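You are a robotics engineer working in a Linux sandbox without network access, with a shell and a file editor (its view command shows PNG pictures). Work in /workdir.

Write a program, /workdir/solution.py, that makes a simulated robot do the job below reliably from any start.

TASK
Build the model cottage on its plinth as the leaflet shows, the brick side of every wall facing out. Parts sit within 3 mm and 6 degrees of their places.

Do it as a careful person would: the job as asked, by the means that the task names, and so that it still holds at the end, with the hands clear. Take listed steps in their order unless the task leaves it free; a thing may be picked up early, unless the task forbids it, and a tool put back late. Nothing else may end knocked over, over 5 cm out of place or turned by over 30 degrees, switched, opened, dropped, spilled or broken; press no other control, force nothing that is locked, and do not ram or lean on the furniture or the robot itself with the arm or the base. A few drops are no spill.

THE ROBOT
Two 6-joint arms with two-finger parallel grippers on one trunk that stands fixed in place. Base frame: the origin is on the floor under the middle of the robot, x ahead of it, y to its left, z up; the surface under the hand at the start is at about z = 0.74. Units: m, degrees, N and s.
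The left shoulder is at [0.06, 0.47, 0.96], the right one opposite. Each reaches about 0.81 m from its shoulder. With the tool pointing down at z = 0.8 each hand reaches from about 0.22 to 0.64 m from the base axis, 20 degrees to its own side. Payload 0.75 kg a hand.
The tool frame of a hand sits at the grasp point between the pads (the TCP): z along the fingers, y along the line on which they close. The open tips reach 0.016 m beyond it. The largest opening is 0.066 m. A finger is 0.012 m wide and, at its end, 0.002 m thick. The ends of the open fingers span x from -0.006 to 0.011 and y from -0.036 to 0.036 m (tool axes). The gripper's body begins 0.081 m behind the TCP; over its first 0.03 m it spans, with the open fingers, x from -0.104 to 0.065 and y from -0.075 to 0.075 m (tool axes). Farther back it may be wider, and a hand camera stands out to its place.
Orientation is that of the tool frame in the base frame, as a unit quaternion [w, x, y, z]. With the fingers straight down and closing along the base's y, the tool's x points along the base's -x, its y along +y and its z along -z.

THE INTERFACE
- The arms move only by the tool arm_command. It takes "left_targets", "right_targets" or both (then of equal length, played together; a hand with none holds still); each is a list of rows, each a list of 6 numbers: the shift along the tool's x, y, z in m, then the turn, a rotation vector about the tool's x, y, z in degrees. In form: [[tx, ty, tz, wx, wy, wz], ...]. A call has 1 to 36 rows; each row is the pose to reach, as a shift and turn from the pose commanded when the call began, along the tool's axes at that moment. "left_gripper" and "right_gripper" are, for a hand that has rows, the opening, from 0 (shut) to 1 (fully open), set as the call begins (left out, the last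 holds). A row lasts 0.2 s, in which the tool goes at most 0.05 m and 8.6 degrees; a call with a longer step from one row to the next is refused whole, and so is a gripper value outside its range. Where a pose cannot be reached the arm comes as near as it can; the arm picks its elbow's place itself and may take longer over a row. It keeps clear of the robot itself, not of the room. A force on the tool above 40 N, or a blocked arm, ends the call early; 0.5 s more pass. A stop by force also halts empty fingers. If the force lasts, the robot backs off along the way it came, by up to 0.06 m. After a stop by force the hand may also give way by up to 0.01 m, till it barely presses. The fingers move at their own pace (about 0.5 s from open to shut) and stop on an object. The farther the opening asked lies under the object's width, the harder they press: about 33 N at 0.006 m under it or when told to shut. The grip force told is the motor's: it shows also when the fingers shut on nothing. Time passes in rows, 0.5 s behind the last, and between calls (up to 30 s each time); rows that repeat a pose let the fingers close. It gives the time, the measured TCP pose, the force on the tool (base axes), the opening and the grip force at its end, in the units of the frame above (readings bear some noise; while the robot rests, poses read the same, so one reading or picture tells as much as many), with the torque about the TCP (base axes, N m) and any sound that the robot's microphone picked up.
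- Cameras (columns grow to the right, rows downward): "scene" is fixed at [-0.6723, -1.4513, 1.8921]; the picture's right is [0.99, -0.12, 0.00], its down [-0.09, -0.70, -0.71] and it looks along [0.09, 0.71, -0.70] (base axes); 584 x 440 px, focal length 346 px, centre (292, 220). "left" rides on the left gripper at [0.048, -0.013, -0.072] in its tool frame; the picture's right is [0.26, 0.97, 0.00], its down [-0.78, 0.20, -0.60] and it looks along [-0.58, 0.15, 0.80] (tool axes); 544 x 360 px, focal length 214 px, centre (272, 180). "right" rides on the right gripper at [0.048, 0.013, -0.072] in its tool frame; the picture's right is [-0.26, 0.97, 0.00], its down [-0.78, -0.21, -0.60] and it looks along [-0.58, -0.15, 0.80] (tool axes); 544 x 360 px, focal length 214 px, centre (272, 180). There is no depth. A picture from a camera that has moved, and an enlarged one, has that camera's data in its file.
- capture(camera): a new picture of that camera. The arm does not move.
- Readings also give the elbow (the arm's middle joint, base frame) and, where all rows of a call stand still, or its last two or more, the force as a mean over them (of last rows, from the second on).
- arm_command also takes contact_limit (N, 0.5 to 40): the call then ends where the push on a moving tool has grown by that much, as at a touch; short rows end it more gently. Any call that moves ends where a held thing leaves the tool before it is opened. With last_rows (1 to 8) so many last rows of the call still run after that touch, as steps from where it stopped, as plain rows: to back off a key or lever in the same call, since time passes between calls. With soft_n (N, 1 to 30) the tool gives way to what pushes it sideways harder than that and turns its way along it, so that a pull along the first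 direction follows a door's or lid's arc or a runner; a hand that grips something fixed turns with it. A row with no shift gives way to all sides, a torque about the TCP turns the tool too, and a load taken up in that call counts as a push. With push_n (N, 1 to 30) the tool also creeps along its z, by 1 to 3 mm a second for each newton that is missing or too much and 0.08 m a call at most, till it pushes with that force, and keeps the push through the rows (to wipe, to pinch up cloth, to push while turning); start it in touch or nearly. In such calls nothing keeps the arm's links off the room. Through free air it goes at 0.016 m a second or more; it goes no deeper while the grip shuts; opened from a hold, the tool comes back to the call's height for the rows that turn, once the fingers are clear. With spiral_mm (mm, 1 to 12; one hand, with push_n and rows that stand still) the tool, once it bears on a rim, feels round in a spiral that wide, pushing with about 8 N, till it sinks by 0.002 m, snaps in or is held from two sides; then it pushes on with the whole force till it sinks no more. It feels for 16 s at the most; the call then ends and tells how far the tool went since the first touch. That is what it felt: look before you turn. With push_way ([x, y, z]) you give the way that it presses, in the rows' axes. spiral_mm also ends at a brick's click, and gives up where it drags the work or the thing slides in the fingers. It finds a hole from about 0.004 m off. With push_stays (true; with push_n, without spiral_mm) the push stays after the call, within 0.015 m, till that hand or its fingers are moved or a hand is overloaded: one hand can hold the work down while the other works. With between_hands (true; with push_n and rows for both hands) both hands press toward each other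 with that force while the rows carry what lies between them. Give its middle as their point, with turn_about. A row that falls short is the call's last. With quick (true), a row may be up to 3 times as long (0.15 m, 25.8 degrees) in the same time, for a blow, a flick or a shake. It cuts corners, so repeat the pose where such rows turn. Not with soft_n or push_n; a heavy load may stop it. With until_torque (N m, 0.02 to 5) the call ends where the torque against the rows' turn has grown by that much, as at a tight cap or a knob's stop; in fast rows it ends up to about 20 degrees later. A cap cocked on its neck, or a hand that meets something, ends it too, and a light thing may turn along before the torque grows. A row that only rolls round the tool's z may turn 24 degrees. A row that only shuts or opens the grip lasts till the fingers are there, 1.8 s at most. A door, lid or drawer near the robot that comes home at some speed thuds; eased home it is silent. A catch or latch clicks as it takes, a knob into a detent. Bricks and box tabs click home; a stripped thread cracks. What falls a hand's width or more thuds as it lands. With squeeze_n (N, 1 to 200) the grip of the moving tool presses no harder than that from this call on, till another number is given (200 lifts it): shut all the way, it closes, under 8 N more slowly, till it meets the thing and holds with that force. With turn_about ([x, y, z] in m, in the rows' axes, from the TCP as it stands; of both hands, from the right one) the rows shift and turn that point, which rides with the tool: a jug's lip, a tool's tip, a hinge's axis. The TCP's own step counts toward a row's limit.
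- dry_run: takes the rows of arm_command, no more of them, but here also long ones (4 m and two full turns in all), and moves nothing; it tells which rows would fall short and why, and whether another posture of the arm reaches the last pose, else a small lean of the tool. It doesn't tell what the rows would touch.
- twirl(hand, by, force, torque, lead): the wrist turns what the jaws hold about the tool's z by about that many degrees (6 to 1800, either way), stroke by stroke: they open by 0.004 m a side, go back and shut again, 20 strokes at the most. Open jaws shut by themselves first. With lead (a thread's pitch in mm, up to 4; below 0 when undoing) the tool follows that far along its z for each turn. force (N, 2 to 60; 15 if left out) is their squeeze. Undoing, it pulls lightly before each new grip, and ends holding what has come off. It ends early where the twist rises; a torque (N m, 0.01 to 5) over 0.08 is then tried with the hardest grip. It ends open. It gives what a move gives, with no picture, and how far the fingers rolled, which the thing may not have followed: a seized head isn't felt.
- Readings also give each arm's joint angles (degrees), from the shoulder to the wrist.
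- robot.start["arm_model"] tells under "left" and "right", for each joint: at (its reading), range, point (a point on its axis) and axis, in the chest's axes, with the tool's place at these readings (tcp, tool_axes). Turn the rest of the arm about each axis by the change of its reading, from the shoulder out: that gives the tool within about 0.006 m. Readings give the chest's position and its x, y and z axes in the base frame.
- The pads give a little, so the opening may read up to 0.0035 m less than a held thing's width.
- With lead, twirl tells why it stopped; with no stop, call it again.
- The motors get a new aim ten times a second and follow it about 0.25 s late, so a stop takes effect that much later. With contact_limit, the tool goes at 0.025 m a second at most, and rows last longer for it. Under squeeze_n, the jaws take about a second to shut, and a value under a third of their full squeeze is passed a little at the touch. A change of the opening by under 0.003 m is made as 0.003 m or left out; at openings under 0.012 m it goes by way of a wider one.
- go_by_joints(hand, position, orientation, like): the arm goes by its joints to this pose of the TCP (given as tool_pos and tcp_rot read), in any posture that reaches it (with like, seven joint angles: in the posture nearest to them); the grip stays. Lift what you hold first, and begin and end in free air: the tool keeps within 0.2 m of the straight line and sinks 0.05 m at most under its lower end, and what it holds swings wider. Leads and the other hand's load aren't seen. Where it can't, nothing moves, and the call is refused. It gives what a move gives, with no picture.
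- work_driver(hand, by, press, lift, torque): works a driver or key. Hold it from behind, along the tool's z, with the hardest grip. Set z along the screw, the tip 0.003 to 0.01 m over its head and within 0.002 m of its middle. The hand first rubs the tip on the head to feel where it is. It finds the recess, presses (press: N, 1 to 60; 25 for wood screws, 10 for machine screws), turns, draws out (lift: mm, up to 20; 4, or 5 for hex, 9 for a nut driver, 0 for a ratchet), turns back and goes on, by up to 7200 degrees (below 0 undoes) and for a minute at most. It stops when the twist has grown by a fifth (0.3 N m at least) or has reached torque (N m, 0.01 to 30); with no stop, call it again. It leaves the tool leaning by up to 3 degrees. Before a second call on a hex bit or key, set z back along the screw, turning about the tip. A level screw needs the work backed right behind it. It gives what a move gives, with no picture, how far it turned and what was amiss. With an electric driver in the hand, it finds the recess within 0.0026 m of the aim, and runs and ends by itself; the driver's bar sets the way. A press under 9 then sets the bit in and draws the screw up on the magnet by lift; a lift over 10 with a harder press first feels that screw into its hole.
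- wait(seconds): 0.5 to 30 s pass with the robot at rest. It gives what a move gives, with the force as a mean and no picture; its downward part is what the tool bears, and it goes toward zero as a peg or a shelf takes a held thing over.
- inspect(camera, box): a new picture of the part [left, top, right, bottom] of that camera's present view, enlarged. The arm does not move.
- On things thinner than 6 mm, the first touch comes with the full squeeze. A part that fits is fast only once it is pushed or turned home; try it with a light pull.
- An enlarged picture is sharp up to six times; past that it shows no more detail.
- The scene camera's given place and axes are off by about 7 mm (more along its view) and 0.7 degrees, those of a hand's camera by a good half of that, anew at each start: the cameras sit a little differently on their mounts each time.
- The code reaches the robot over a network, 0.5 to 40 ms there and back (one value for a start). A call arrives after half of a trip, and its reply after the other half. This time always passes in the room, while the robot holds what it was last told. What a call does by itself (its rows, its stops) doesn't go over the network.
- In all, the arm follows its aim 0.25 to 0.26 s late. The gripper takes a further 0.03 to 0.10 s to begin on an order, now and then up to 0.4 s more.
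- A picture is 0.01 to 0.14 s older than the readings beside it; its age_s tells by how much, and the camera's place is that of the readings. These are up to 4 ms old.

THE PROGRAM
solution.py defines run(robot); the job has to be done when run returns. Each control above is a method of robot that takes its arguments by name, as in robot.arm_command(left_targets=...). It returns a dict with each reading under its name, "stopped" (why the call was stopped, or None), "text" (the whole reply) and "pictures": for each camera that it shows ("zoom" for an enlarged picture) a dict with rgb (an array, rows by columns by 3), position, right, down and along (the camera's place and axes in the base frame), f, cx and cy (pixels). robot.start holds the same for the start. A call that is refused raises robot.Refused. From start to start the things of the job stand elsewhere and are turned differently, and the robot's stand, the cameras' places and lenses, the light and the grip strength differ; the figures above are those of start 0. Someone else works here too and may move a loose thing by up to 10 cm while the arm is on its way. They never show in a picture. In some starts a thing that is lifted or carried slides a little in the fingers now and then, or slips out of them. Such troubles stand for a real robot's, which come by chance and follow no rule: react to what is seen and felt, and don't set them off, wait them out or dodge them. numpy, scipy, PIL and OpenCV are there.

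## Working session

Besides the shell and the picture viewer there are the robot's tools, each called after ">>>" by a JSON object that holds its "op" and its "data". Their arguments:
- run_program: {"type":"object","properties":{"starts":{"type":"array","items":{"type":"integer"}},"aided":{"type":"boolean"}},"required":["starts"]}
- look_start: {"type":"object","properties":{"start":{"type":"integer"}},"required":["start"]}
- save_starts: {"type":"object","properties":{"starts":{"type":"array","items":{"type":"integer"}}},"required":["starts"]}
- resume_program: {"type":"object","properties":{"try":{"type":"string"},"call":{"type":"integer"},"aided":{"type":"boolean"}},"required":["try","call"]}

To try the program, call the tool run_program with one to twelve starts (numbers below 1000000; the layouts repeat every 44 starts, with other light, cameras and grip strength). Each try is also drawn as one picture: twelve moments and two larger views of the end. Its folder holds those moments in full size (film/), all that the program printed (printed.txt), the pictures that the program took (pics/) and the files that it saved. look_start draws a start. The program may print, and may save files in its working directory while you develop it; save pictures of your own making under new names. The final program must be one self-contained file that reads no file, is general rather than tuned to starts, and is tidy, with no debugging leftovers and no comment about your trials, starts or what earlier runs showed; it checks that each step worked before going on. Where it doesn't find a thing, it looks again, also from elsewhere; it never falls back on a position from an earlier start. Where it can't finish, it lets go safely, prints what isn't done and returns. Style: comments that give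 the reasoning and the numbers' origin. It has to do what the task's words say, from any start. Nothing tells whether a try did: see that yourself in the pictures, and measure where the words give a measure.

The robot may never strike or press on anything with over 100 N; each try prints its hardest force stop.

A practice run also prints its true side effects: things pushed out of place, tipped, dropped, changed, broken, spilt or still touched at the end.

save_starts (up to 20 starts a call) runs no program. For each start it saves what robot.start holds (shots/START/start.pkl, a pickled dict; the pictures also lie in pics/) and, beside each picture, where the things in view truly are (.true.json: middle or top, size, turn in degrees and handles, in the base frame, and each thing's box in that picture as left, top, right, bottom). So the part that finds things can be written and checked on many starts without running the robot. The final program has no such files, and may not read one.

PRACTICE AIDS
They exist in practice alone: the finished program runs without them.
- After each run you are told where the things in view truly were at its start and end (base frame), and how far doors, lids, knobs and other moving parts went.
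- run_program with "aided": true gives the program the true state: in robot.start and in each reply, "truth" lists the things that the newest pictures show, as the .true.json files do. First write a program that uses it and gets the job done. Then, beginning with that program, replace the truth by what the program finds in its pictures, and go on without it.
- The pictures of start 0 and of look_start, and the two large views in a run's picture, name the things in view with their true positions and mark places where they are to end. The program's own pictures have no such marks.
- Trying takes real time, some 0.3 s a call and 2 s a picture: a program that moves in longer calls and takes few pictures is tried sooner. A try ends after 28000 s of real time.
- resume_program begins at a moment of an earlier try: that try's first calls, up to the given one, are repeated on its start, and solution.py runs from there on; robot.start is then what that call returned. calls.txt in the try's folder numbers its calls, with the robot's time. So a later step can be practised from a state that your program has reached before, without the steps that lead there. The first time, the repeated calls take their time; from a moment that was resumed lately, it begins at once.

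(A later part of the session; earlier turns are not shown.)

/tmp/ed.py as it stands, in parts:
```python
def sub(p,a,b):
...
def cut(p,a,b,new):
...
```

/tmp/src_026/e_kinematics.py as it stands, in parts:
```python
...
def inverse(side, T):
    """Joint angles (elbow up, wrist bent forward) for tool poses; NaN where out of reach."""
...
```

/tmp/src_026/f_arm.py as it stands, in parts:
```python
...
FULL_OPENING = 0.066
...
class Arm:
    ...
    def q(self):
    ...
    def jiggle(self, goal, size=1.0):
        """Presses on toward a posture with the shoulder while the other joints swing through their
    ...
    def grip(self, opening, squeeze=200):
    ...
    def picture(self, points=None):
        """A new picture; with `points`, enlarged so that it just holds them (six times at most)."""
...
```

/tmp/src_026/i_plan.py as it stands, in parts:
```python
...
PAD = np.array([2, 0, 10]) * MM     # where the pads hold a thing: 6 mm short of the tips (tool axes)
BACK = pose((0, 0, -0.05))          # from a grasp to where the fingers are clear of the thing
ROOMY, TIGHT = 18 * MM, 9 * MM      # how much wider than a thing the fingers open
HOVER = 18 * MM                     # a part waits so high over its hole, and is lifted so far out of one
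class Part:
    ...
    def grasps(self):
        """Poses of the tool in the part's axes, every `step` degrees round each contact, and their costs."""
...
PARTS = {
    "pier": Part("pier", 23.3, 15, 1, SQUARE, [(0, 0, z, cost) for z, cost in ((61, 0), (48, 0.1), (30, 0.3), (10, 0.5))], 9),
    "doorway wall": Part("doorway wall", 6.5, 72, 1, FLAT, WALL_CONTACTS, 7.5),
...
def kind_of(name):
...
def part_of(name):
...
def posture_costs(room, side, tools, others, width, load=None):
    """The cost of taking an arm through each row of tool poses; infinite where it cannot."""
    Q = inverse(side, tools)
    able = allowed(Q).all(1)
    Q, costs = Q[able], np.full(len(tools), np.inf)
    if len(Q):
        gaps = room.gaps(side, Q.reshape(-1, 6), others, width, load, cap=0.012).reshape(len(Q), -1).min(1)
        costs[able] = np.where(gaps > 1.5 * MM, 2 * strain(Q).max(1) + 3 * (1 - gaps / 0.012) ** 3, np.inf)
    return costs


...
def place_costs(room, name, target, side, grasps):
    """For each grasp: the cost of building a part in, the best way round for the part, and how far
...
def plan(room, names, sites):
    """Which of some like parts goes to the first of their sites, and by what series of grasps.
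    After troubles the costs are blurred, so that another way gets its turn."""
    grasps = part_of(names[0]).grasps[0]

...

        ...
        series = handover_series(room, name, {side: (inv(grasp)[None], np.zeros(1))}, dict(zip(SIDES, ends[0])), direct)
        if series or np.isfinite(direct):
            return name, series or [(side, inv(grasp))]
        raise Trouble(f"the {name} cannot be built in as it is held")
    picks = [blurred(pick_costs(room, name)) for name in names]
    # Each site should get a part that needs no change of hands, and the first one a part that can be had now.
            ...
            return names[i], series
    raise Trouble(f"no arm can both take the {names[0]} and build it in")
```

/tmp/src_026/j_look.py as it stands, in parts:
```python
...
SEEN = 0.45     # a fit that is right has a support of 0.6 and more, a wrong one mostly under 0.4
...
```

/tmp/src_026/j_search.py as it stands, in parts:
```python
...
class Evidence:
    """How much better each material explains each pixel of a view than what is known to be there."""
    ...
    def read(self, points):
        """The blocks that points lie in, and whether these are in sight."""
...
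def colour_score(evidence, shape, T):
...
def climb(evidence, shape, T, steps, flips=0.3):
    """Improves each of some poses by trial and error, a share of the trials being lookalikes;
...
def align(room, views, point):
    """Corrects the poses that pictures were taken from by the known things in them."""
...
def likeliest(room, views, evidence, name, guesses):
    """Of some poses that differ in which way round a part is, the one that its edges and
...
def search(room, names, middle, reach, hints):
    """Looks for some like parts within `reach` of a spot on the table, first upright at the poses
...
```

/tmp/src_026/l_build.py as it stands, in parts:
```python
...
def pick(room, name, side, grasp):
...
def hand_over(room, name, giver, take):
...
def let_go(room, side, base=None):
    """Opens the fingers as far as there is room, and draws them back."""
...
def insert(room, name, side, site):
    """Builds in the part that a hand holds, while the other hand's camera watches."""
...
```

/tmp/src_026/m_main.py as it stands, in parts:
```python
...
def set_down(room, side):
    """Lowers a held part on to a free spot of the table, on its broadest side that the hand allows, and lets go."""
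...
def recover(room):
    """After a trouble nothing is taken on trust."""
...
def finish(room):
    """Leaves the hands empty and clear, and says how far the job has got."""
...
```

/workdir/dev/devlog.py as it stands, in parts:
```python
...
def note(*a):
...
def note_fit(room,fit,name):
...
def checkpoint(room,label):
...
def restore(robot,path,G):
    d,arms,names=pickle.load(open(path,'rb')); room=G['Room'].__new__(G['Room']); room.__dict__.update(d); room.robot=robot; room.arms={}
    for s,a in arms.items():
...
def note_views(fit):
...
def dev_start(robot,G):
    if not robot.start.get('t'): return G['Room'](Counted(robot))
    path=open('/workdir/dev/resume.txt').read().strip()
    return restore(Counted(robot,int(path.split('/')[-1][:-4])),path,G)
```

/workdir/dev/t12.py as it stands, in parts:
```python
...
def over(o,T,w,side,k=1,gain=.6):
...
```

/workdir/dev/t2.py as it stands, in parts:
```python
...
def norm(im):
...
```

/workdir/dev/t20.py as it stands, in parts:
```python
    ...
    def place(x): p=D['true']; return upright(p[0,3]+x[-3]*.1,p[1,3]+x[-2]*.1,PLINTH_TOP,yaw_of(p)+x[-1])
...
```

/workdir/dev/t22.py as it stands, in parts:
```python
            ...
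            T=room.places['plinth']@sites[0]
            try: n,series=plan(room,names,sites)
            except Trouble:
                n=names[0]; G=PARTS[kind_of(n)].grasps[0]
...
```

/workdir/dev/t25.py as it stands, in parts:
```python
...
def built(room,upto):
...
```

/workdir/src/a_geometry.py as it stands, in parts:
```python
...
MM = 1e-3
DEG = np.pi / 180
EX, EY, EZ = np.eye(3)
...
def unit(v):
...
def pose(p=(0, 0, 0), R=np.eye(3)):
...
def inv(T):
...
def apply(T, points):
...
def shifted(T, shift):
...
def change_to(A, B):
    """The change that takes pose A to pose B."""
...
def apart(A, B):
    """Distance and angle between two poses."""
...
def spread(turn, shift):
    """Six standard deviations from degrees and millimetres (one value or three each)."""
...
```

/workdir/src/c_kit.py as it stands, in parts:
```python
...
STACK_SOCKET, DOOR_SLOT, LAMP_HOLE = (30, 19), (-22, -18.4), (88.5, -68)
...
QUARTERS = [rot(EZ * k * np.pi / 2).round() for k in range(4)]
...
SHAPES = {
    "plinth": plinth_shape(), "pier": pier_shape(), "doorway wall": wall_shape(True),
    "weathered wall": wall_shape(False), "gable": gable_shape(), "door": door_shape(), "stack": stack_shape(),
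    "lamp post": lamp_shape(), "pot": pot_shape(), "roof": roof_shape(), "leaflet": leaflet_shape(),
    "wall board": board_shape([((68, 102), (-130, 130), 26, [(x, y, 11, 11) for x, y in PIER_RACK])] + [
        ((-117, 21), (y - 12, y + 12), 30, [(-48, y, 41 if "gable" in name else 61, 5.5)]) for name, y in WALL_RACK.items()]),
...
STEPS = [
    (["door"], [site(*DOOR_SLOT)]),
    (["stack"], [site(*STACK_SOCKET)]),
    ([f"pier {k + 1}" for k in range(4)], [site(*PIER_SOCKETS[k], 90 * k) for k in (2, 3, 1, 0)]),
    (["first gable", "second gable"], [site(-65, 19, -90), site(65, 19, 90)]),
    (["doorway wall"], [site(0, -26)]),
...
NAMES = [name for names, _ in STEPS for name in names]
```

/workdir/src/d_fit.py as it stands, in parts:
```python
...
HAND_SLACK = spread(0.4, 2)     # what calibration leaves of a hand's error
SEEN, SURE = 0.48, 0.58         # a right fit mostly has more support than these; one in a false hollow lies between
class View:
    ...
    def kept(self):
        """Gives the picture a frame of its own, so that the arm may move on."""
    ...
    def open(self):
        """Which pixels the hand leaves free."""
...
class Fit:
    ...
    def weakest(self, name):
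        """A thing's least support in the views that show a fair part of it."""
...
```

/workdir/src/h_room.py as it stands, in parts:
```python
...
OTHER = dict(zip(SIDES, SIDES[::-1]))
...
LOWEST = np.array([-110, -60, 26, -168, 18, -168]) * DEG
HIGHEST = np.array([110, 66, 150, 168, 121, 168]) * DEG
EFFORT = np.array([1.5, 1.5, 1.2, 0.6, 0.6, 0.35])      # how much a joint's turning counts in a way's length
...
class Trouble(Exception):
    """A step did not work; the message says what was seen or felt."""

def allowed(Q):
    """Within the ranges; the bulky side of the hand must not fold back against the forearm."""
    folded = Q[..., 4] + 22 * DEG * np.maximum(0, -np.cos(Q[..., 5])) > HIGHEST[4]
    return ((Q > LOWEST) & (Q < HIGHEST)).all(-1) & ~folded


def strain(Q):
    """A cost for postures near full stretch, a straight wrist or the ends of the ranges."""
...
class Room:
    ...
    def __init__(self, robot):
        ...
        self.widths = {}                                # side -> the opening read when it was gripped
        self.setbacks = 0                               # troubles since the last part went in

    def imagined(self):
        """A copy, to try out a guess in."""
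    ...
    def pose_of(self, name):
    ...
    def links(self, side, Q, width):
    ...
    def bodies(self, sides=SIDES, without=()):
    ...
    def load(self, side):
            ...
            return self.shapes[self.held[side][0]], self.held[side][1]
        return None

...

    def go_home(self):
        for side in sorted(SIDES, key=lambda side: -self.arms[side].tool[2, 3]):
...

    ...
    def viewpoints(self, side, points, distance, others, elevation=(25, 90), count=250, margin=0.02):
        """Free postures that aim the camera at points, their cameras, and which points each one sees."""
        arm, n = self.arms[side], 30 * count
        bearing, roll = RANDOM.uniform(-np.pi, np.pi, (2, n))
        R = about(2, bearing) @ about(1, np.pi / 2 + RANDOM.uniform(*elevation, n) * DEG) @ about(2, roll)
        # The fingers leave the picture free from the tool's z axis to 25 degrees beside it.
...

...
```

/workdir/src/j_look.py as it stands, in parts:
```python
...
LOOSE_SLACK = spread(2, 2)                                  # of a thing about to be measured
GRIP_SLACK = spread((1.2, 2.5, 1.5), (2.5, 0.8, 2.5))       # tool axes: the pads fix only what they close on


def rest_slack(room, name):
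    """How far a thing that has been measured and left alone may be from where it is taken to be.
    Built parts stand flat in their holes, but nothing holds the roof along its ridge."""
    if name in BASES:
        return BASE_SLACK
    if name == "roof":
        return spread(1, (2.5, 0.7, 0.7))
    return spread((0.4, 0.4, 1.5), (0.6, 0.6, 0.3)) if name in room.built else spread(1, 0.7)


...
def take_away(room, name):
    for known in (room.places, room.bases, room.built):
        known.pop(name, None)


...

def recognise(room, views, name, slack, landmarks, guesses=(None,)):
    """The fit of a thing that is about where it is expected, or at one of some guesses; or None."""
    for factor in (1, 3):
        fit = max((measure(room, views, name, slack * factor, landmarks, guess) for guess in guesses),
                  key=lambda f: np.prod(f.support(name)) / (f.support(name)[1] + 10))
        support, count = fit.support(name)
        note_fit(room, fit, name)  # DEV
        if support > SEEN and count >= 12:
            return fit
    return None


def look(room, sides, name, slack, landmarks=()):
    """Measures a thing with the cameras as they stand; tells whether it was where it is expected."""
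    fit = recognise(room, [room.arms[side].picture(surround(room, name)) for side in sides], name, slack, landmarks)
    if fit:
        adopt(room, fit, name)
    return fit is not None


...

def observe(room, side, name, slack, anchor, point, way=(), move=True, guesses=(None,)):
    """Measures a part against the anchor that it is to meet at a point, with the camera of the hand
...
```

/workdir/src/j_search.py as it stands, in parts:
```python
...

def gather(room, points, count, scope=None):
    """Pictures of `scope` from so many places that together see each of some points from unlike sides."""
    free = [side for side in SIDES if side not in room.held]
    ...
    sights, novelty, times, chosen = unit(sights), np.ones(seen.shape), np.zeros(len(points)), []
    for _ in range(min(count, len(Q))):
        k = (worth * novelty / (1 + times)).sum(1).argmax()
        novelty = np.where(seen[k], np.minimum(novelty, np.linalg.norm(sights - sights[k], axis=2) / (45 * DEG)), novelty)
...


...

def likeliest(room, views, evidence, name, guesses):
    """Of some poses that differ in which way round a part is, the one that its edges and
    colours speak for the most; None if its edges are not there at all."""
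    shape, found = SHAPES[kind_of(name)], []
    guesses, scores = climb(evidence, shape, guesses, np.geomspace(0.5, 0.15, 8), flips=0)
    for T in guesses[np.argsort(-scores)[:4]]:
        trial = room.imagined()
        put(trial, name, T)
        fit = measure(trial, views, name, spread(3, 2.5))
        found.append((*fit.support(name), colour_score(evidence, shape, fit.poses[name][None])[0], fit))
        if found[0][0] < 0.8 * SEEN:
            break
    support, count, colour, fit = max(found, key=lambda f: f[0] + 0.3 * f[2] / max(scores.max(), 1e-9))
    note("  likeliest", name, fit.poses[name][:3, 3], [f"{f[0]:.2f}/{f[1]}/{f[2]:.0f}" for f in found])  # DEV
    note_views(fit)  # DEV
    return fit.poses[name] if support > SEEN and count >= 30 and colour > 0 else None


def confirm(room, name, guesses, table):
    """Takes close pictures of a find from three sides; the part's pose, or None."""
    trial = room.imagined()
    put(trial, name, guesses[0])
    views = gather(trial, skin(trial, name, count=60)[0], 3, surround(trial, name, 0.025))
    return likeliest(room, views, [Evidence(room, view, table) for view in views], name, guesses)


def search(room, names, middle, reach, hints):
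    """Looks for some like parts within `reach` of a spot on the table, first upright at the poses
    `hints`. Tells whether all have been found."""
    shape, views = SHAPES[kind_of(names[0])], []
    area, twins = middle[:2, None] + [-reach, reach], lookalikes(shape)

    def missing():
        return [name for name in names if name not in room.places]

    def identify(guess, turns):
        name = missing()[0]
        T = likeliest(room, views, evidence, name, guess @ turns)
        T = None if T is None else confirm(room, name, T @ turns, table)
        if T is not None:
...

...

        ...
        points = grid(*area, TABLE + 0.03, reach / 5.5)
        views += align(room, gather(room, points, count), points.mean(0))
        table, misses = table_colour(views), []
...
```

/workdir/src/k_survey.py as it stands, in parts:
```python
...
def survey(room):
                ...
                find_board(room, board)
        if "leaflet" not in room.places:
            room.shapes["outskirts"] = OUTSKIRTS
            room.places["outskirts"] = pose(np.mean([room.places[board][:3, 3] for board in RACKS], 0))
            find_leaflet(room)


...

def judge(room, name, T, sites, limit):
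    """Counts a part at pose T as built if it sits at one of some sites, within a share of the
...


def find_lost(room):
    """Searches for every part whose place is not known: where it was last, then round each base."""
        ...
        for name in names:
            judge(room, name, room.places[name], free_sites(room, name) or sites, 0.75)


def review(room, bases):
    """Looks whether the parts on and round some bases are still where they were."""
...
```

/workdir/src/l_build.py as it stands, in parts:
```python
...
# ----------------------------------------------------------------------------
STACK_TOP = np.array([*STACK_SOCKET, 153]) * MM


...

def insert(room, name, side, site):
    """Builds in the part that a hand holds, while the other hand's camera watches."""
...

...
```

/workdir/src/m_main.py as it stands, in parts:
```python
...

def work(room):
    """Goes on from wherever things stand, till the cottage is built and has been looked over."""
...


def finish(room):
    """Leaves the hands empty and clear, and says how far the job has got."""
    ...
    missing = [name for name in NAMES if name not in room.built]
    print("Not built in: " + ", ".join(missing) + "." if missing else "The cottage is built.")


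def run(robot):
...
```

```bash
cd /workdir; cat > /tmp/e1.py <<'EOF'
import sys; sys.path.insert(0,'/workdir/dev')
from ed import *

# --- limits with a tolerance band
sub('h_room.py','''HIGHEST = np.array([110, 66, 150, 168, 121, 168]) * DEG''','''HIGHEST = np.array([110, 67, 150, 168, 121, 168]) * DEG''')
sub('h_room.py','''def allowed(Q):
    """Within the ranges; the bulky side of the hand must not fold back against the forearm."""
    folded = Q[..., 4] + 22 * DEG * np.maximum(0, -np.cos(Q[..., 5])) > HIGHEST[4]
    return ((Q > LOWEST) & (Q < HIGHEST)).all(-1) & ~folded
''','''def allowed(Q, by=0.0):
    """Within the ranges, widened by so much; the bulky side of the hand must not fold back against the forearm."""
    folded = Q[..., 4] + 22 * DEG * np.maximum(0, -np.cos(Q[..., 5])) > HIGHEST[4] + by
    return ((Q > LOWEST - by) & (Q < HIGHEST + by)).all(-1) & ~folded
''')
sub('h_room.py','''    def go_home(self):''','''    def open_wide(self, side):
        """Gets the fingers of an empty hand out of its camera's way, if they have the room."""
        arm = self.arms[side]
        if (side not in self.held and arm.width < FULL_OPENING - 3 * MM
                and self.gaps(side, arm.q[None], self.bodies([OTHER[side]]), FULL_OPENING)[0] > 6 * MM):
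            arm.grip(FULL_OPENING)

    def go_home(self):''')
sub('h_room.py','''        self.setbacks = 0                               # troubles since the last part went in''','''        self.doubtful = {}                              # name -> its pose: built in, but not seen to sit right
        self.setbacks = 0                               # troubles since the last part went in''')
sub('h_room.py','''        arm, n = self.arms[side], 30 * count
''','''        arm, n = self.arms[side], 30 * count
        self.open_wide(side)
''')
sub('i_plan.py','''    """The cost of taking an arm through each row of tool poses; infinite where it cannot."""
    Q = inverse(side, tools)
    able = allowed(Q).all(1)
''','''    """The cost of taking an arm through each row of tool poses; infinite where it cannot. What can only
    just be done is a last resort; it also keeps a plan alive when a closer look changes things a little."""
    Q = inverse(side, tools)
    able = allowed(Q, 2.5 * DEG).all(1)
''')
sub('i_plan.py','''        costs[able] = np.where(gaps > 1.5 * MM, 2 * strain(Q).max(1) + 3 * (1 - gaps / 0.012) ** 3, np.inf)''',
'''        barely = (gaps < 1.5 * MM) | ~allowed(Q).all(1)
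        costs[able] = np.where(gaps > 0, 2 * strain(Q).max(1) + 3 * (1 - gaps / 0.012) ** 3 + 12 * barely, np.inf)''')
sub('i_plan.py','''((61, 0), (48, 0.1), (30, 0.3), (10, 0.5))], 9),''','''((65, 0.6), (61, 0), (48, 0.1), (30, 0.3), (10, 0.5))], 9),''')
sub('i_plan.py','''    """Which of some like parts goes to the first of their sites, and by what series of grasps.
''','''    """Which of some like parts goes to the first of their sites, and by what series of grasps; or None.
''')
sub('i_plan.py','''        if series or np.isfinite(direct):
            return name, series or [(side, inv(grasp))]
        raise Trouble(f"the {name} cannot be built in as it is held")
''','''        return (name, series or [(side, inv(grasp))]) if series or np.isfinite(direct) else None
''')
sub('i_plan.py','''    raise Trouble(f"no arm can both take the {names[0]} and build it in")''','''    return None''')

# --- looking
sub('j_look.py','''    if name == "roof":
        return spread(1, (2.5, 0.7, 0.7))
    return spread((0.4, 0.4, 1.5), (0.6, 0.6, 0.3)) if name in room.built else spread(1, 0.7)''',
'''    if name == "roof":
        return spread(1, (2.5, 0.7, 0.7))
    pushed = name == "stack" and "roof" in room.built
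    return spread((0.4, 0.4, 1.5), (0.6, 0.6, 0.3)) if name in room.built and not pushed else spread(1, 0.7)''')
sub('j_look.py','''    Built parts stand flat in their holes, but nothing holds the roof along its ridge."""''',
'''    Built parts stand flat in their holes, but nothing holds the roof along its ridge, and it may tilt the stack."""''')
sub('j_look.py','''    for known in (room.places, room.bases, room.built):''','''    for known in (room.places, room.bases, room.built, room.doubtful):''')
cut('j_look.py','def recognise(','def look(','''def recognise(room, views, name, slack, landmarks, guesses=(None,)):
    """The fit of a thing that is about where it is expected, or at one of some guesses; or None.
    Its `lead` tells by how much it beats the fits that have the thing another way round."""
    def rating(fit):
        support, count = fit.support(name)
        return support * count / (count + 10)

    for factor in (1, 3):
        fits = [measure(room, views, name, slack * factor, landmarks, guess) for guess in guesses]
        fit = max(fits, key=rating)
        fit.lead = rating(fit) - max([rating(f) for f in fits if apart(f.poses[name], fit.poses[name])[1] > 45 * DEG], default=0)
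        support, count = fit.support(name)
        note_fit(room, fit, name)  # DEV
        if support > SEEN and count >= 12:
            return fit
    return None


''')
cut('j_look.py','def observe(',None,'''def top_of(room, name, T):
    return apply(T, EZ * room.shapes[name].corners[:, 2].max())


def observe(room, side, name, slack, guides, point, way=(), move=True, guesses=(None,)):
    """Measures a part against what it is to meet: the tops of its guides, or else the plinth at a point. The
    hand that handles it looks, and the other one from the side. That one keeps out of the `way` (bodies), and
    goes on to further places while the views disagree or leave a doubt of over 0.6 mm. Returns the fit or None."""
    own, watcher = room.arms[side], room.arms[OTHER[side]]
    anchors = {guide: top_of(room, guide, room.places[guide]) for guide in guides} or {"plinth": point}
    near = neighbours(room, point, [name, *guides], 0.12, 3 - len(guides) // 2)
    landmarks = list(dict.fromkeys(["plinth", *guides] + [n for n in near if n in room.built]))
    groups = [(*skin(room, name), 1.0)] + [(*skin(room, n, p, 40 // len(anchors)), 0.7 / len(anchors)) for n, p in anchors.items()]
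    scope = np.concatenate([surround(room, name)] + [points for points, _, _ in groups[1:]])
    groups += [(*skin(room, n, count=25), 0.6 / len(landmarks)) for n in landmarks]
    if name == "roof":
        scope = np.r_[scope, surround(room, "plinth", 0)]
    views, best = [], None
    for _ in range(3):
        if move or views:
            eyes = [(view.tool @ view.mount)[:3, 3] for view in views] or [(own.tool @ own.mount)[:3, 3]]
            views[1:] = [view.kept() for view in views[1:]]
            watch(room, watcher.side, groups, room.bodies([side]) + list(way), eyes)
        views = (views or [own.picture(scope)]) + [watcher.picture(scope)]
        fit = recognise(room, views, name, slack, landmarks, guesses)
        if fit:
            best, doubt = fit, max(fit.doubt(name, *anchor) for anchor in anchors.items())
            note("   doubt", round(doubt / MM, 2), "lead", round(fit.lead, 2))  # DEV
            if doubt < 0.6 * MM and fit.weakest(name) > (SEEN + SURE) / 2 and fit.lead > LEAD:
                break
    if best:
        adopt(room, best, name)
    return best
''')
sub('j_look.py','''GRIP_SLACK = spread((1.2, 2.5, 1.5), (2.5, 0.8, 2.5))       # tool axes: the pads fix only what they close on
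''','''GRIP_SLACK = spread((1.2, 2.5, 1.5), (2.5, 0.8, 2.5))       # tool axes: the pads fix only what they close on
LEAD = 0.06             # in support, that a part needs over its lookalikes; by chance they come out up to 0.03 ahead
''')

# --- searching
cut('j_search.py','def likeliest(','def search(','''def likeliest(room, views, evidence, name, guesses):
    """Of some poses that differ in which way round a part is, the one that its edges and colours
    speak for the most, and its lead over the next; None if its edges are not there at all."""
    shape, found = SHAPES[kind_of(name)], []
    guesses, scores = climb(evidence, shape, guesses, np.geomspace(0.5, 0.15, 8), flips=0)
    for T in guesses[np.argsort(-scores)[:4]]:
        trial = room.imagined()
        put(trial, name, T)
        fit = measure(trial, views, name, spread(3, 2.5))
        support, colour = fit.support(name)[0], colour_score(evidence, shape, fit.poses[name][None])[0]
        found.append((support + 0.2 * colour / max(scores.max(), 1e-9), colour, fit))
        if len(found) == 1 and support < 0.8 * SEEN:
            break
    found.sort(key=lambda f: -f[0])
    rating, colour, fit = found[0]
    support, count = fit.support(name)
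    note("  likeliest", name, fit.poses[name][:3, 3], count, [f"{f[2].support(name)[0]:.2f}/{f[1]:.0f}" for f in found])  # DEV
    note_views(fit)  # DEV
    if support > SEEN and count >= 30 and colour > 0:
        return fit.poses[name], rating - max([f[0] for f in found[1:]], default=0)
    return None, 0


def confirm(room, name, T, turns, table):
    """Takes close pictures of a find from three sides, and from more while they leave open which
    way round it is; the part's pose, or None."""
    views, trial = [], room.imagined()
    for _ in range(2):
        put(trial, name, T)
        views += gather(trial, skin(trial, name, count=60)[0], 3, surround(trial, name, 0.025), views)
        T, lead = likeliest(room, views, [Evidence(room, view, table) for view in views], name, T @ turns)
        if T is None or lead > 2 * LEAD or len(part_of(name).turns) > 1:
            break
    return T


''')
sub('j_search.py','''        T = likeliest(room, views, evidence, name, guess @ turns)
        T = None if T is None else confirm(room, name, T @ turns, table)''','''        T = likeliest(room, views, evidence, name, guess @ turns)[0]
        T = None if T is None else confirm(room, name, T, turns, table)''')
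sub('j_search.py','''def gather(room, points, count, scope=None):
    """Pictures of `scope` from so many places that together see each of some points from unlike sides."""''',
'''def gather(room, points, count, scope=None, taken=()):
    """Pictures of `scope` from so many places that, with the views `taken`, see each of some points from unlike sides."""''')
sub('j_search.py','''    for _ in range(min(count, len(Q))):
        k =''','''    for view in taken:
        novelty = np.minimum(novelty, np.linalg.norm(sights - unit((view.tool @ view.mount)[:3, 3] - points), axis=2) / (45 * DEG))
    for _ in range(min(count, len(Q))):
        k =''')
sub('j_search.py','''views += align(room, gather(room, points, count), points.mean(0))''','''views += align(room, gather(room, points, count, taken=views), points.mean(0))''')

# --- judging and reviewing
cut('k_survey.py','def judge(','def find_lost(','''def seat_of(room, name, T, sites, limit):
    """The one of some sites that a part at pose T sits at, within a share of the 3 mm and 6 degrees
    that are allowed; or None."""
    part = part_of(name)
    for site in (site @ turn for site in sites for turn in part.turns):
        off = inv(room.places["plinth"] @ site) @ T
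        distance = np.linalg.norm(apply(off, part.shape.middle) - part.shape.middle)
        angle = np.arccos(min(off[2, 2], 1)) if len(part.turns) > 4 else apart(np.eye(4), off)[1]
        if distance < limit * 3 * MM and angle < limit * 6 * DEG:
            return site
    return None


def judge(room, name, T, limit):
    """Counts a part at pose T as built if it sits at a site that is left for it; else as lying where it does."""
    base = room.bases.get(name)
    take_away(room, name)
    site = seat_of(room, name, T, free_sites(room, name), limit)
    note("judge", name, site is not None, min((change_to(room.places["plinth"] @ s @ t, T) / spread(1, 1) for s in free_sites(room, name) for t in part_of(name).turns), key=np.linalg.norm))  # DEV
    if site is None:
        put(room, name, T, base)
    else:
        put(room, name, room.places["plinth"] @ site, "plinth")
        room.built[name] = site
    return site is not None


''')
sub('k_survey.py','''judge(room, name, room.places[name], free_sites(room, name) or sites, 0.75)''','''judge(room, name, room.places[name], 0.75)''')
cut('k_survey.py','def review(',None,'''def recheck(room, name, base, views):
    """Whether a part is still where it was. If the general views speak against that, close ones decide."""
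    def pose_in(fit):
        return room.places[base] @ inv(fit.poses[base]) @ fit.poses[name]

    fit = measure(room, views, name, LOOSE_SLACK, [base])
    note_fit(room, fit, name)  # DEV
    support, count = fit.support(name)
    if count < 40:      # hidden, and so out of harm's way
        return
    if support < SEEN or name in room.built and seat_of(room, name, pose_in(fit), [room.built[name]], 0.8) is None:
        views = gather(room, skin(room, name, count=60)[0], 3, surround(room, name, 0.04))
        landmarks = dict.fromkeys([base] + neighbours(room, middle_of(room, name), [name]))
        fit = recognise(room, views, name, LOOSE_SLACK, landmarks)
    if fit:
        judge(room, name, pose_in(fit), 0.9 if name in room.built else 0.75)
    else:
        lose(room, name)


def review(room, bases):
    """Looks whether the parts on and round some bases are still where they were."""
    with keeping_high(room):
        for base in bases:
            names = [name for name in NAMES if name in room.places and base == room.bases.get(name, min(
                BASES, key=lambda b: np.linalg.norm(middle_of(room, b) - middle_of(room, name))))]
            views = gather(room, np.concatenate([skin(room, name, count=20)[0] for name in (base, *names)]), 4,
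                           np.concatenate([surround(room, name) for name in (base, *names)]))
            fit = recognise(room, views, base, BASE_SLACK, [name for name in names if name in room.bases])
            if not fit:
                raise Trouble(f"the {base} is not where it was")
            adopt(room, fit, base)
            for view in views:
                view.tool, view.slack = fit.poses[view.frame], HAND_SLACK / 3
            for name in names:
                if name not in room.doubtful:
                    recheck(room, name, base, views)
''')

# --- building in
cut('l_build.py','def insert(',None,'''class Insertion:
    """Builds in the part that a hand holds, while the other hand's camera watches. Heights count from its seat."""

    def __init__(self, room, side, site):
        self.room, self.side, self.arm, self.site = room, side, room.arms[side], site
        self.name = room.held[side][0]
        self.part = part_of(self.name)
        # Walls slide between two piers, roof and pot over the stack. These guides stand loosely,
        # so the part is aimed at their tops as they are seen.
        kind = "stack" if self.name in ("roof", "pot") else "pier" if self.part.entry > 0.05 else None
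        self.guides = sorted((n for n in room.built if kind_of(n) == kind), key=lambda n: apart(room.built[n], site)[0])[:2]
        self.lean = np.zeros(3)
        self.hover = self.part.entry + HOVER

    def target(self, height):
        return shifted(self.room.places["plinth"] @ self.site, EZ * height + self.lean)

    def tool(self, height):
        return self.target(height) @ inv(self.room.held[self.side][1])

    def miss(self, height, points):
        """How far the part is from where it should be at that height, at points near it."""
        return apply(self.room.pose_of(self.name) @ inv(self.target(height)), points) - points

    def mouths(self):
        """Where the part first meets what it goes into."""
        tops = [top_of(self.room, guide, self.room.places[guide]) for guide in self.guides]
        return np.array(tops or [self.target(0)[:3, 3]])

    def placing(self):
        """The cost, the best way round and the height to let go at, for the part as it is held."""
        room = self.room
        return [x[0] for x in place_costs(room, self.name, room.places["plinth"] @ self.site, self.side, inv(room.held[self.side][1])[None])]

    def twins(self, T):
        """Only its grooves tell which way round a pier is, so that is asked again at each close look."""
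        return T @ pose(R=QUARTERS) if "pier" in self.name else T[None]

    def sight(self, move, guesses=(None,)):
        room, short = self.room, self.placing()[2]
        way = inverse(self.side, np.array([self.tool(self.hover), self.tool(self.part.entry), self.tool(short), self.tool(short) @ BACK]))
        way = [("unknown", shape, T) for q in way if np.isfinite(q).all()
               for _, shape, T in room.links(self.side, q, self.part.width + ROOMY)]
        fit = observe(room, self.side, self.name, GRIP_SLACK, self.guides, self.mouths().mean(0), way, move, guesses)
        if not fit:
            raise Trouble(f"the {self.name} is not seen in the hand")
        if self.guides:
            back = room.places["plinth"] @ inv(fit.poses["plinth"])
            self.lean = (np.mean([top_of(room, n, back @ fit.poses[n]) for n in self.guides], 0) - self.mouths().mean(0)) * [1, 1, 0]

    def line_up(self):
        """Brings the part to just over its place. The joints stick and slip, the more so on a
        short way; so where the readings are off, it comes down anew from higher up."""
        height = self.part.entry + 4 * MM
        for attempt in range(5):
            if attempt or np.abs(self.miss(self.hover, self.mouths())[:, :2]).max() > 2 * MM:
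                self.room.slide(self.side, self.tool(self.hover + 6 * MM))
            self.room.slide(self.side, self.tool(height))
            note("  line up", self.miss(height, self.mouths()).ravel() / MM)  # DEV
            if np.abs(self.miss(height, self.mouths())[:, :2]).max() < (0.7 + 0.15 * attempt) * MM:
                break

    def press(self, height, jiggles):
        """Whether the hand goes down to that height. The arm is soft: each millimetre that it
        falls short presses with one or two newtons."""
        room, arm = self.room, self.arm
        room.feel(self.side, self.tool(height))
        for size in (*jiggles, None):
            note("  press", size, round(height / MM), change_to(self.tool(height), arm.tool) / spread(1, 1), arm.force)  # DEV
            if arm.tool[2, 3] - self.tool(height)[2, 3] < 2.5 * MM:
                return True
            if size:
                arm.jiggle(room.line(self.side, [self.tool(height)])[-1], size)
                room.check_load(self.side)
        return False

    def enter(self, height):
        """Whether the part gets in. A tenon is pushed along its own axis; a broad part that rests
        on one of its guides swings in the fingers instead, which only the cameras tell."""
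        self.line_up()
        if not self.guides:
            return self.press(height, (1, 2))
        if not (self.press(height + 3.5 * MM, ()) and self.press(height, ())):
            return False
        self.sight(move=False)
        note("  entered", self.miss(height, self.mouths()).ravel() / MM)  # DEV
        return np.linalg.norm(self.miss(height, self.mouths() + self.lean), axis=1).max() < 4.5 * MM

    def run(self):
        room, side, name, inside = self.room, self.side, self.name, self.part.entry - 9 * MM
        for attempt in range(9):
            cost, turn, _ = self.placing()
            if not np.isfinite(cost):
                raise Trouble(f"the {name} has shifted in the hand")
            self.site = self.site @ turn
            if apart(self.arm.tool, self.tool(self.hover))[0] > 0.025 or apart(self.arm.tool, self.tool(self.hover))[1] > 12 * DEG:
                room.go(side, inverse(side, self.tool(self.hover)))
            elif attempt:
                room.slide(side, self.tool(self.hover))
            self.sight(attempt % 3 == 0, self.twins(room.pose_of(name)))
            distance, angle = apart(room.pose_of(name), self.target(self.hover))
            note("hover", name, "lean", self.lean / MM, change_to(self.target(self.hover), room.pose_of(name)) / spread(1, 1))  # DEV
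            # The arm's errors change with its posture, so a long correction is looked at again.
            if distance < 9 * MM and angle < 3 * DEG and np.isfinite(self.placing()[0]):
                if self.enter(inside):
                    return self.seat(inside)
                room.slide(side, shifted(self.arm.tool, EZ * (self.tool(self.hover) - self.arm.tool)[2, 3]), touching=True)
        raise Trouble(f"the {name} does not go into its place")

    def seat(self, inside):
        """Takes the part down from just inside its place, lets go and looks how it sits. The stack is not pressed on."""
        room, name, short = self.room, self.name, self.placing()[2]
        for height in np.arange(short - 0.5 * MM, inside - 2 * MM, 0.022)[::-1]:
            if not self.press(height, () if "stack" in self.guides else (1, 2)):
                break
        note("seat", short, change_to(self.tool(short), self.arm.tool) / spread(1, 1), self.arm.force)  # DEV
        left = room.pose_of(name)[2, 3] - self.target(0)[2, 3]
        let_go(room, self.side, "plinth")
        # A part that was let go short of its seat may have stuck anywhere on its way down.
        room.places[name] = self.target(0)
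        guesses = [T for height in np.arange(0, max(left, 0) + 4 * MM, 6 * MM) for T in self.twins(self.target(height))]
        if not observe(room, self.side, name, spread(2, 1.5), (), middle_of(room, name), move=False, guesses=guesses):
            raise Trouble(f"the {name} is not seen in its place")
        if not judge(room, name, room.places[name], 0.75):
            raise Trouble(f"the {name} does not sit right")


def build(room, name, series, site):
    """Takes a part through a series of grasps to its site."""
    note("plan", name, [(s, (apply(g, PAD) / MM).round(), g[:3, 2]) for s, g in series])  # DEV
    if not room.held:
        pick(room, name, *series[0])
    for (giver, _), (_, take) in zip(series, series[1:]):
        hand_over(room, name, giver, take)
    checkpoint(room, "holding " + name)  # DEV
    Insertion(room, series[-1][0], site).run()
''')
sub('l_build.py','''STACK_TOP = np.array([*STACK_SOCKET, 153]) * MM
''','')

cut('m_main.py','def work(','def finish(','''def make_way(room, names):
    """For when no series of grasps takes any of some like parts to the next site."""
    for side in list(room.held):
        return set_down(room, side)
    for name in names:
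        T = room.places[name]
        if judge(room, name, T, 2):     # walled in a little off its place, or seen badly: it has to do
            room.doubtful[name] = T
            return None
    raise Trouble(f"no arm can both take the {names[0]} and build it in")


def work(room):
    """Goes on from wherever things stand, till the cottage is built and has been looked over."""
    for _ in range(3 * len(NAMES)):
        find_lost(room)
        steps = [[name for name in names if name not in room.built] for names, _ in STEPS]
        names = next((names for names in steps if names), None)
        if not names:
            review(room, ["plinth"])
            if len(room.built) == len(NAMES):
                return
            continue
        checkpoint(room, "before " + names[0])  # DEV
        for side in [side for side in room.held if room.held[side][0] not in names]:
            set_down(room, side)
        sites = free_sites(room, names[0])
        chosen = plan(room, names, sites)
        if chosen:
            build(room, *chosen, sites[0])
            room.setbacks = 0
        else:
            make_way(room, names)


''')
sub('m_main.py','''    print("Not built in: " + ", ".join(missing) + "." if missing else "The cottage is built.")''',
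'''    print("Not built in: " + ", ".join(missing) + "." if missing else "The cottage is built.")
    if room.doubtful:
        print("Not seen to sit right: " + ", ".join(room.doubtful) + ".")''')
sub('m_main.py','''            if "leaflet" not in room.places:
                survey(room)
            elif attempt:
                recover(room)
            work(room)''','''            if attempt and "leaflet" in room.places:
                recover(room)
            survey(room)
            work(room)''')
EOF
python /tmp/e1.py && sed -i 's/room.__dict__.update(d); room.robot=robot/room.doubtful={}; room.__dict__.update(d); room.robot=robot/' dev/devlog.py && python dev/make.py dev && python -c "import solution" && python - <<'EOF'
import re
s=open('/workdir/dev/t22.py').read()
s=s.replace("""            try: n,series=plan(room,names,sites)
            except Trouble:""","""            try: n,series=plan(room,names,sites)
            except TypeError:""")
open('/workdir/dev/t22.py','w').write(s)
EOF
cd dev; export OMP_NUM_THREADS=1; (python t22.py 12 17 22 24 > /tmp/a.txt 2>&1 &  python t22.py 16 39 40 6 > /tmp/b.txt 2>&1; wait); cat /tmp/a.txt /tmp/b.txt
```

```text
12 do:L52 st:R75 pier:FAIL(1,inf) pi:L27 pi:LR81/4 pi:L9 fi:L30 se:L60 do:L30 we:L52^48/5 ro:R60/3 la:R15 po:R45  17s
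17 do:L15 st:R60 pi:LRLR63/4 pi:L0 pi:L18 pi:L9 fi:L0 se:L45 do:L30 we:L15 ro:R45 la:R15 po:R45  21s
22 do:R30/4 st:R45 pi:LRLR54/4 pi:L36 pi:LR81 pi:L18 fi:L30 se:LR75 do:L38 we:L52^48/6 ro:R45 la:R0 po:R45  19s
24 do:R15 st:R15 pi:LR18 pi:L0 pi:L18 pi:L0 fi:L0 se:L45 do:L30 we:L15 ro:R30 la:R0 po:R30  22s
16 do:R15 st:R30 pi:RLR18 pi:L36 pi:LR72 pi:LR27 fi:L30 se:LR60 do:L38^8/3 we:LR30^40/4 ro:R30 la:R0 po:R30  22s
39 do:R7 st:R15 pi:LR18 pi:L27 pi:LR63 pier:FAIL(inf,0) fi:L30 se:LR60 do:L30 we:L45^40/5 ro:R30 la:R0 po:R30  18s
40 do:R8 st:R15 pi:LR18 pi:R45 pi:R63 pier:FAIL(inf,0) fi:L45 se:LR60 do:L45^40/5 we:LR30^40/4 ro:R15 la:R0 po:R15  19s
 6 do:R15 st:R30 pi:R36 pi:LR54 pi:LR63 pi:LR27 fi:LR45 se:LR75 do:L60^48/6 we:LR45^48/5 ro:R30 la:R0 po:R30  19s
```

```bash
cd /workdir/dev; export OMP_NUM_THREADS=1; free -m; nproc; python - <<'EOF'
import resource,sys,runpy
sys.argv=['t22.py','22']
import numpy, scipy, cv2
print(resource.getrusage(resource.RUSAGE_SELF).ru_maxrss/1e3)
runpy.run_path('t22.py',run_name='__main__')
print(resource.getrusage(resource.RUSAGE_SELF).ru_maxrss/1e3)
EOF
cat /sys/fs/cgroup/memory.max /sys/fs/cgroup/memory.peak 2>/dev/null; df -h /workdir | tail -1; du -sh /workdir/runs
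```

```text
               total        used        free      shared  buff/cache   available
Mem:            3984         333        3587          13         290        3650
Swap:              0           0           0
1
46.08
22 do:R30/4 st:R45 pi:LRLR54/4 pi:L36 pi:LR81 pi:L18 fi:L30 se:LR75 do:L38 we:L52^48/6 ro:R45 la:R0 po:R45  24s
259.776
/dev/vda        252G  2.8G   79G   4% /
1.2G	/workdir/runs
```

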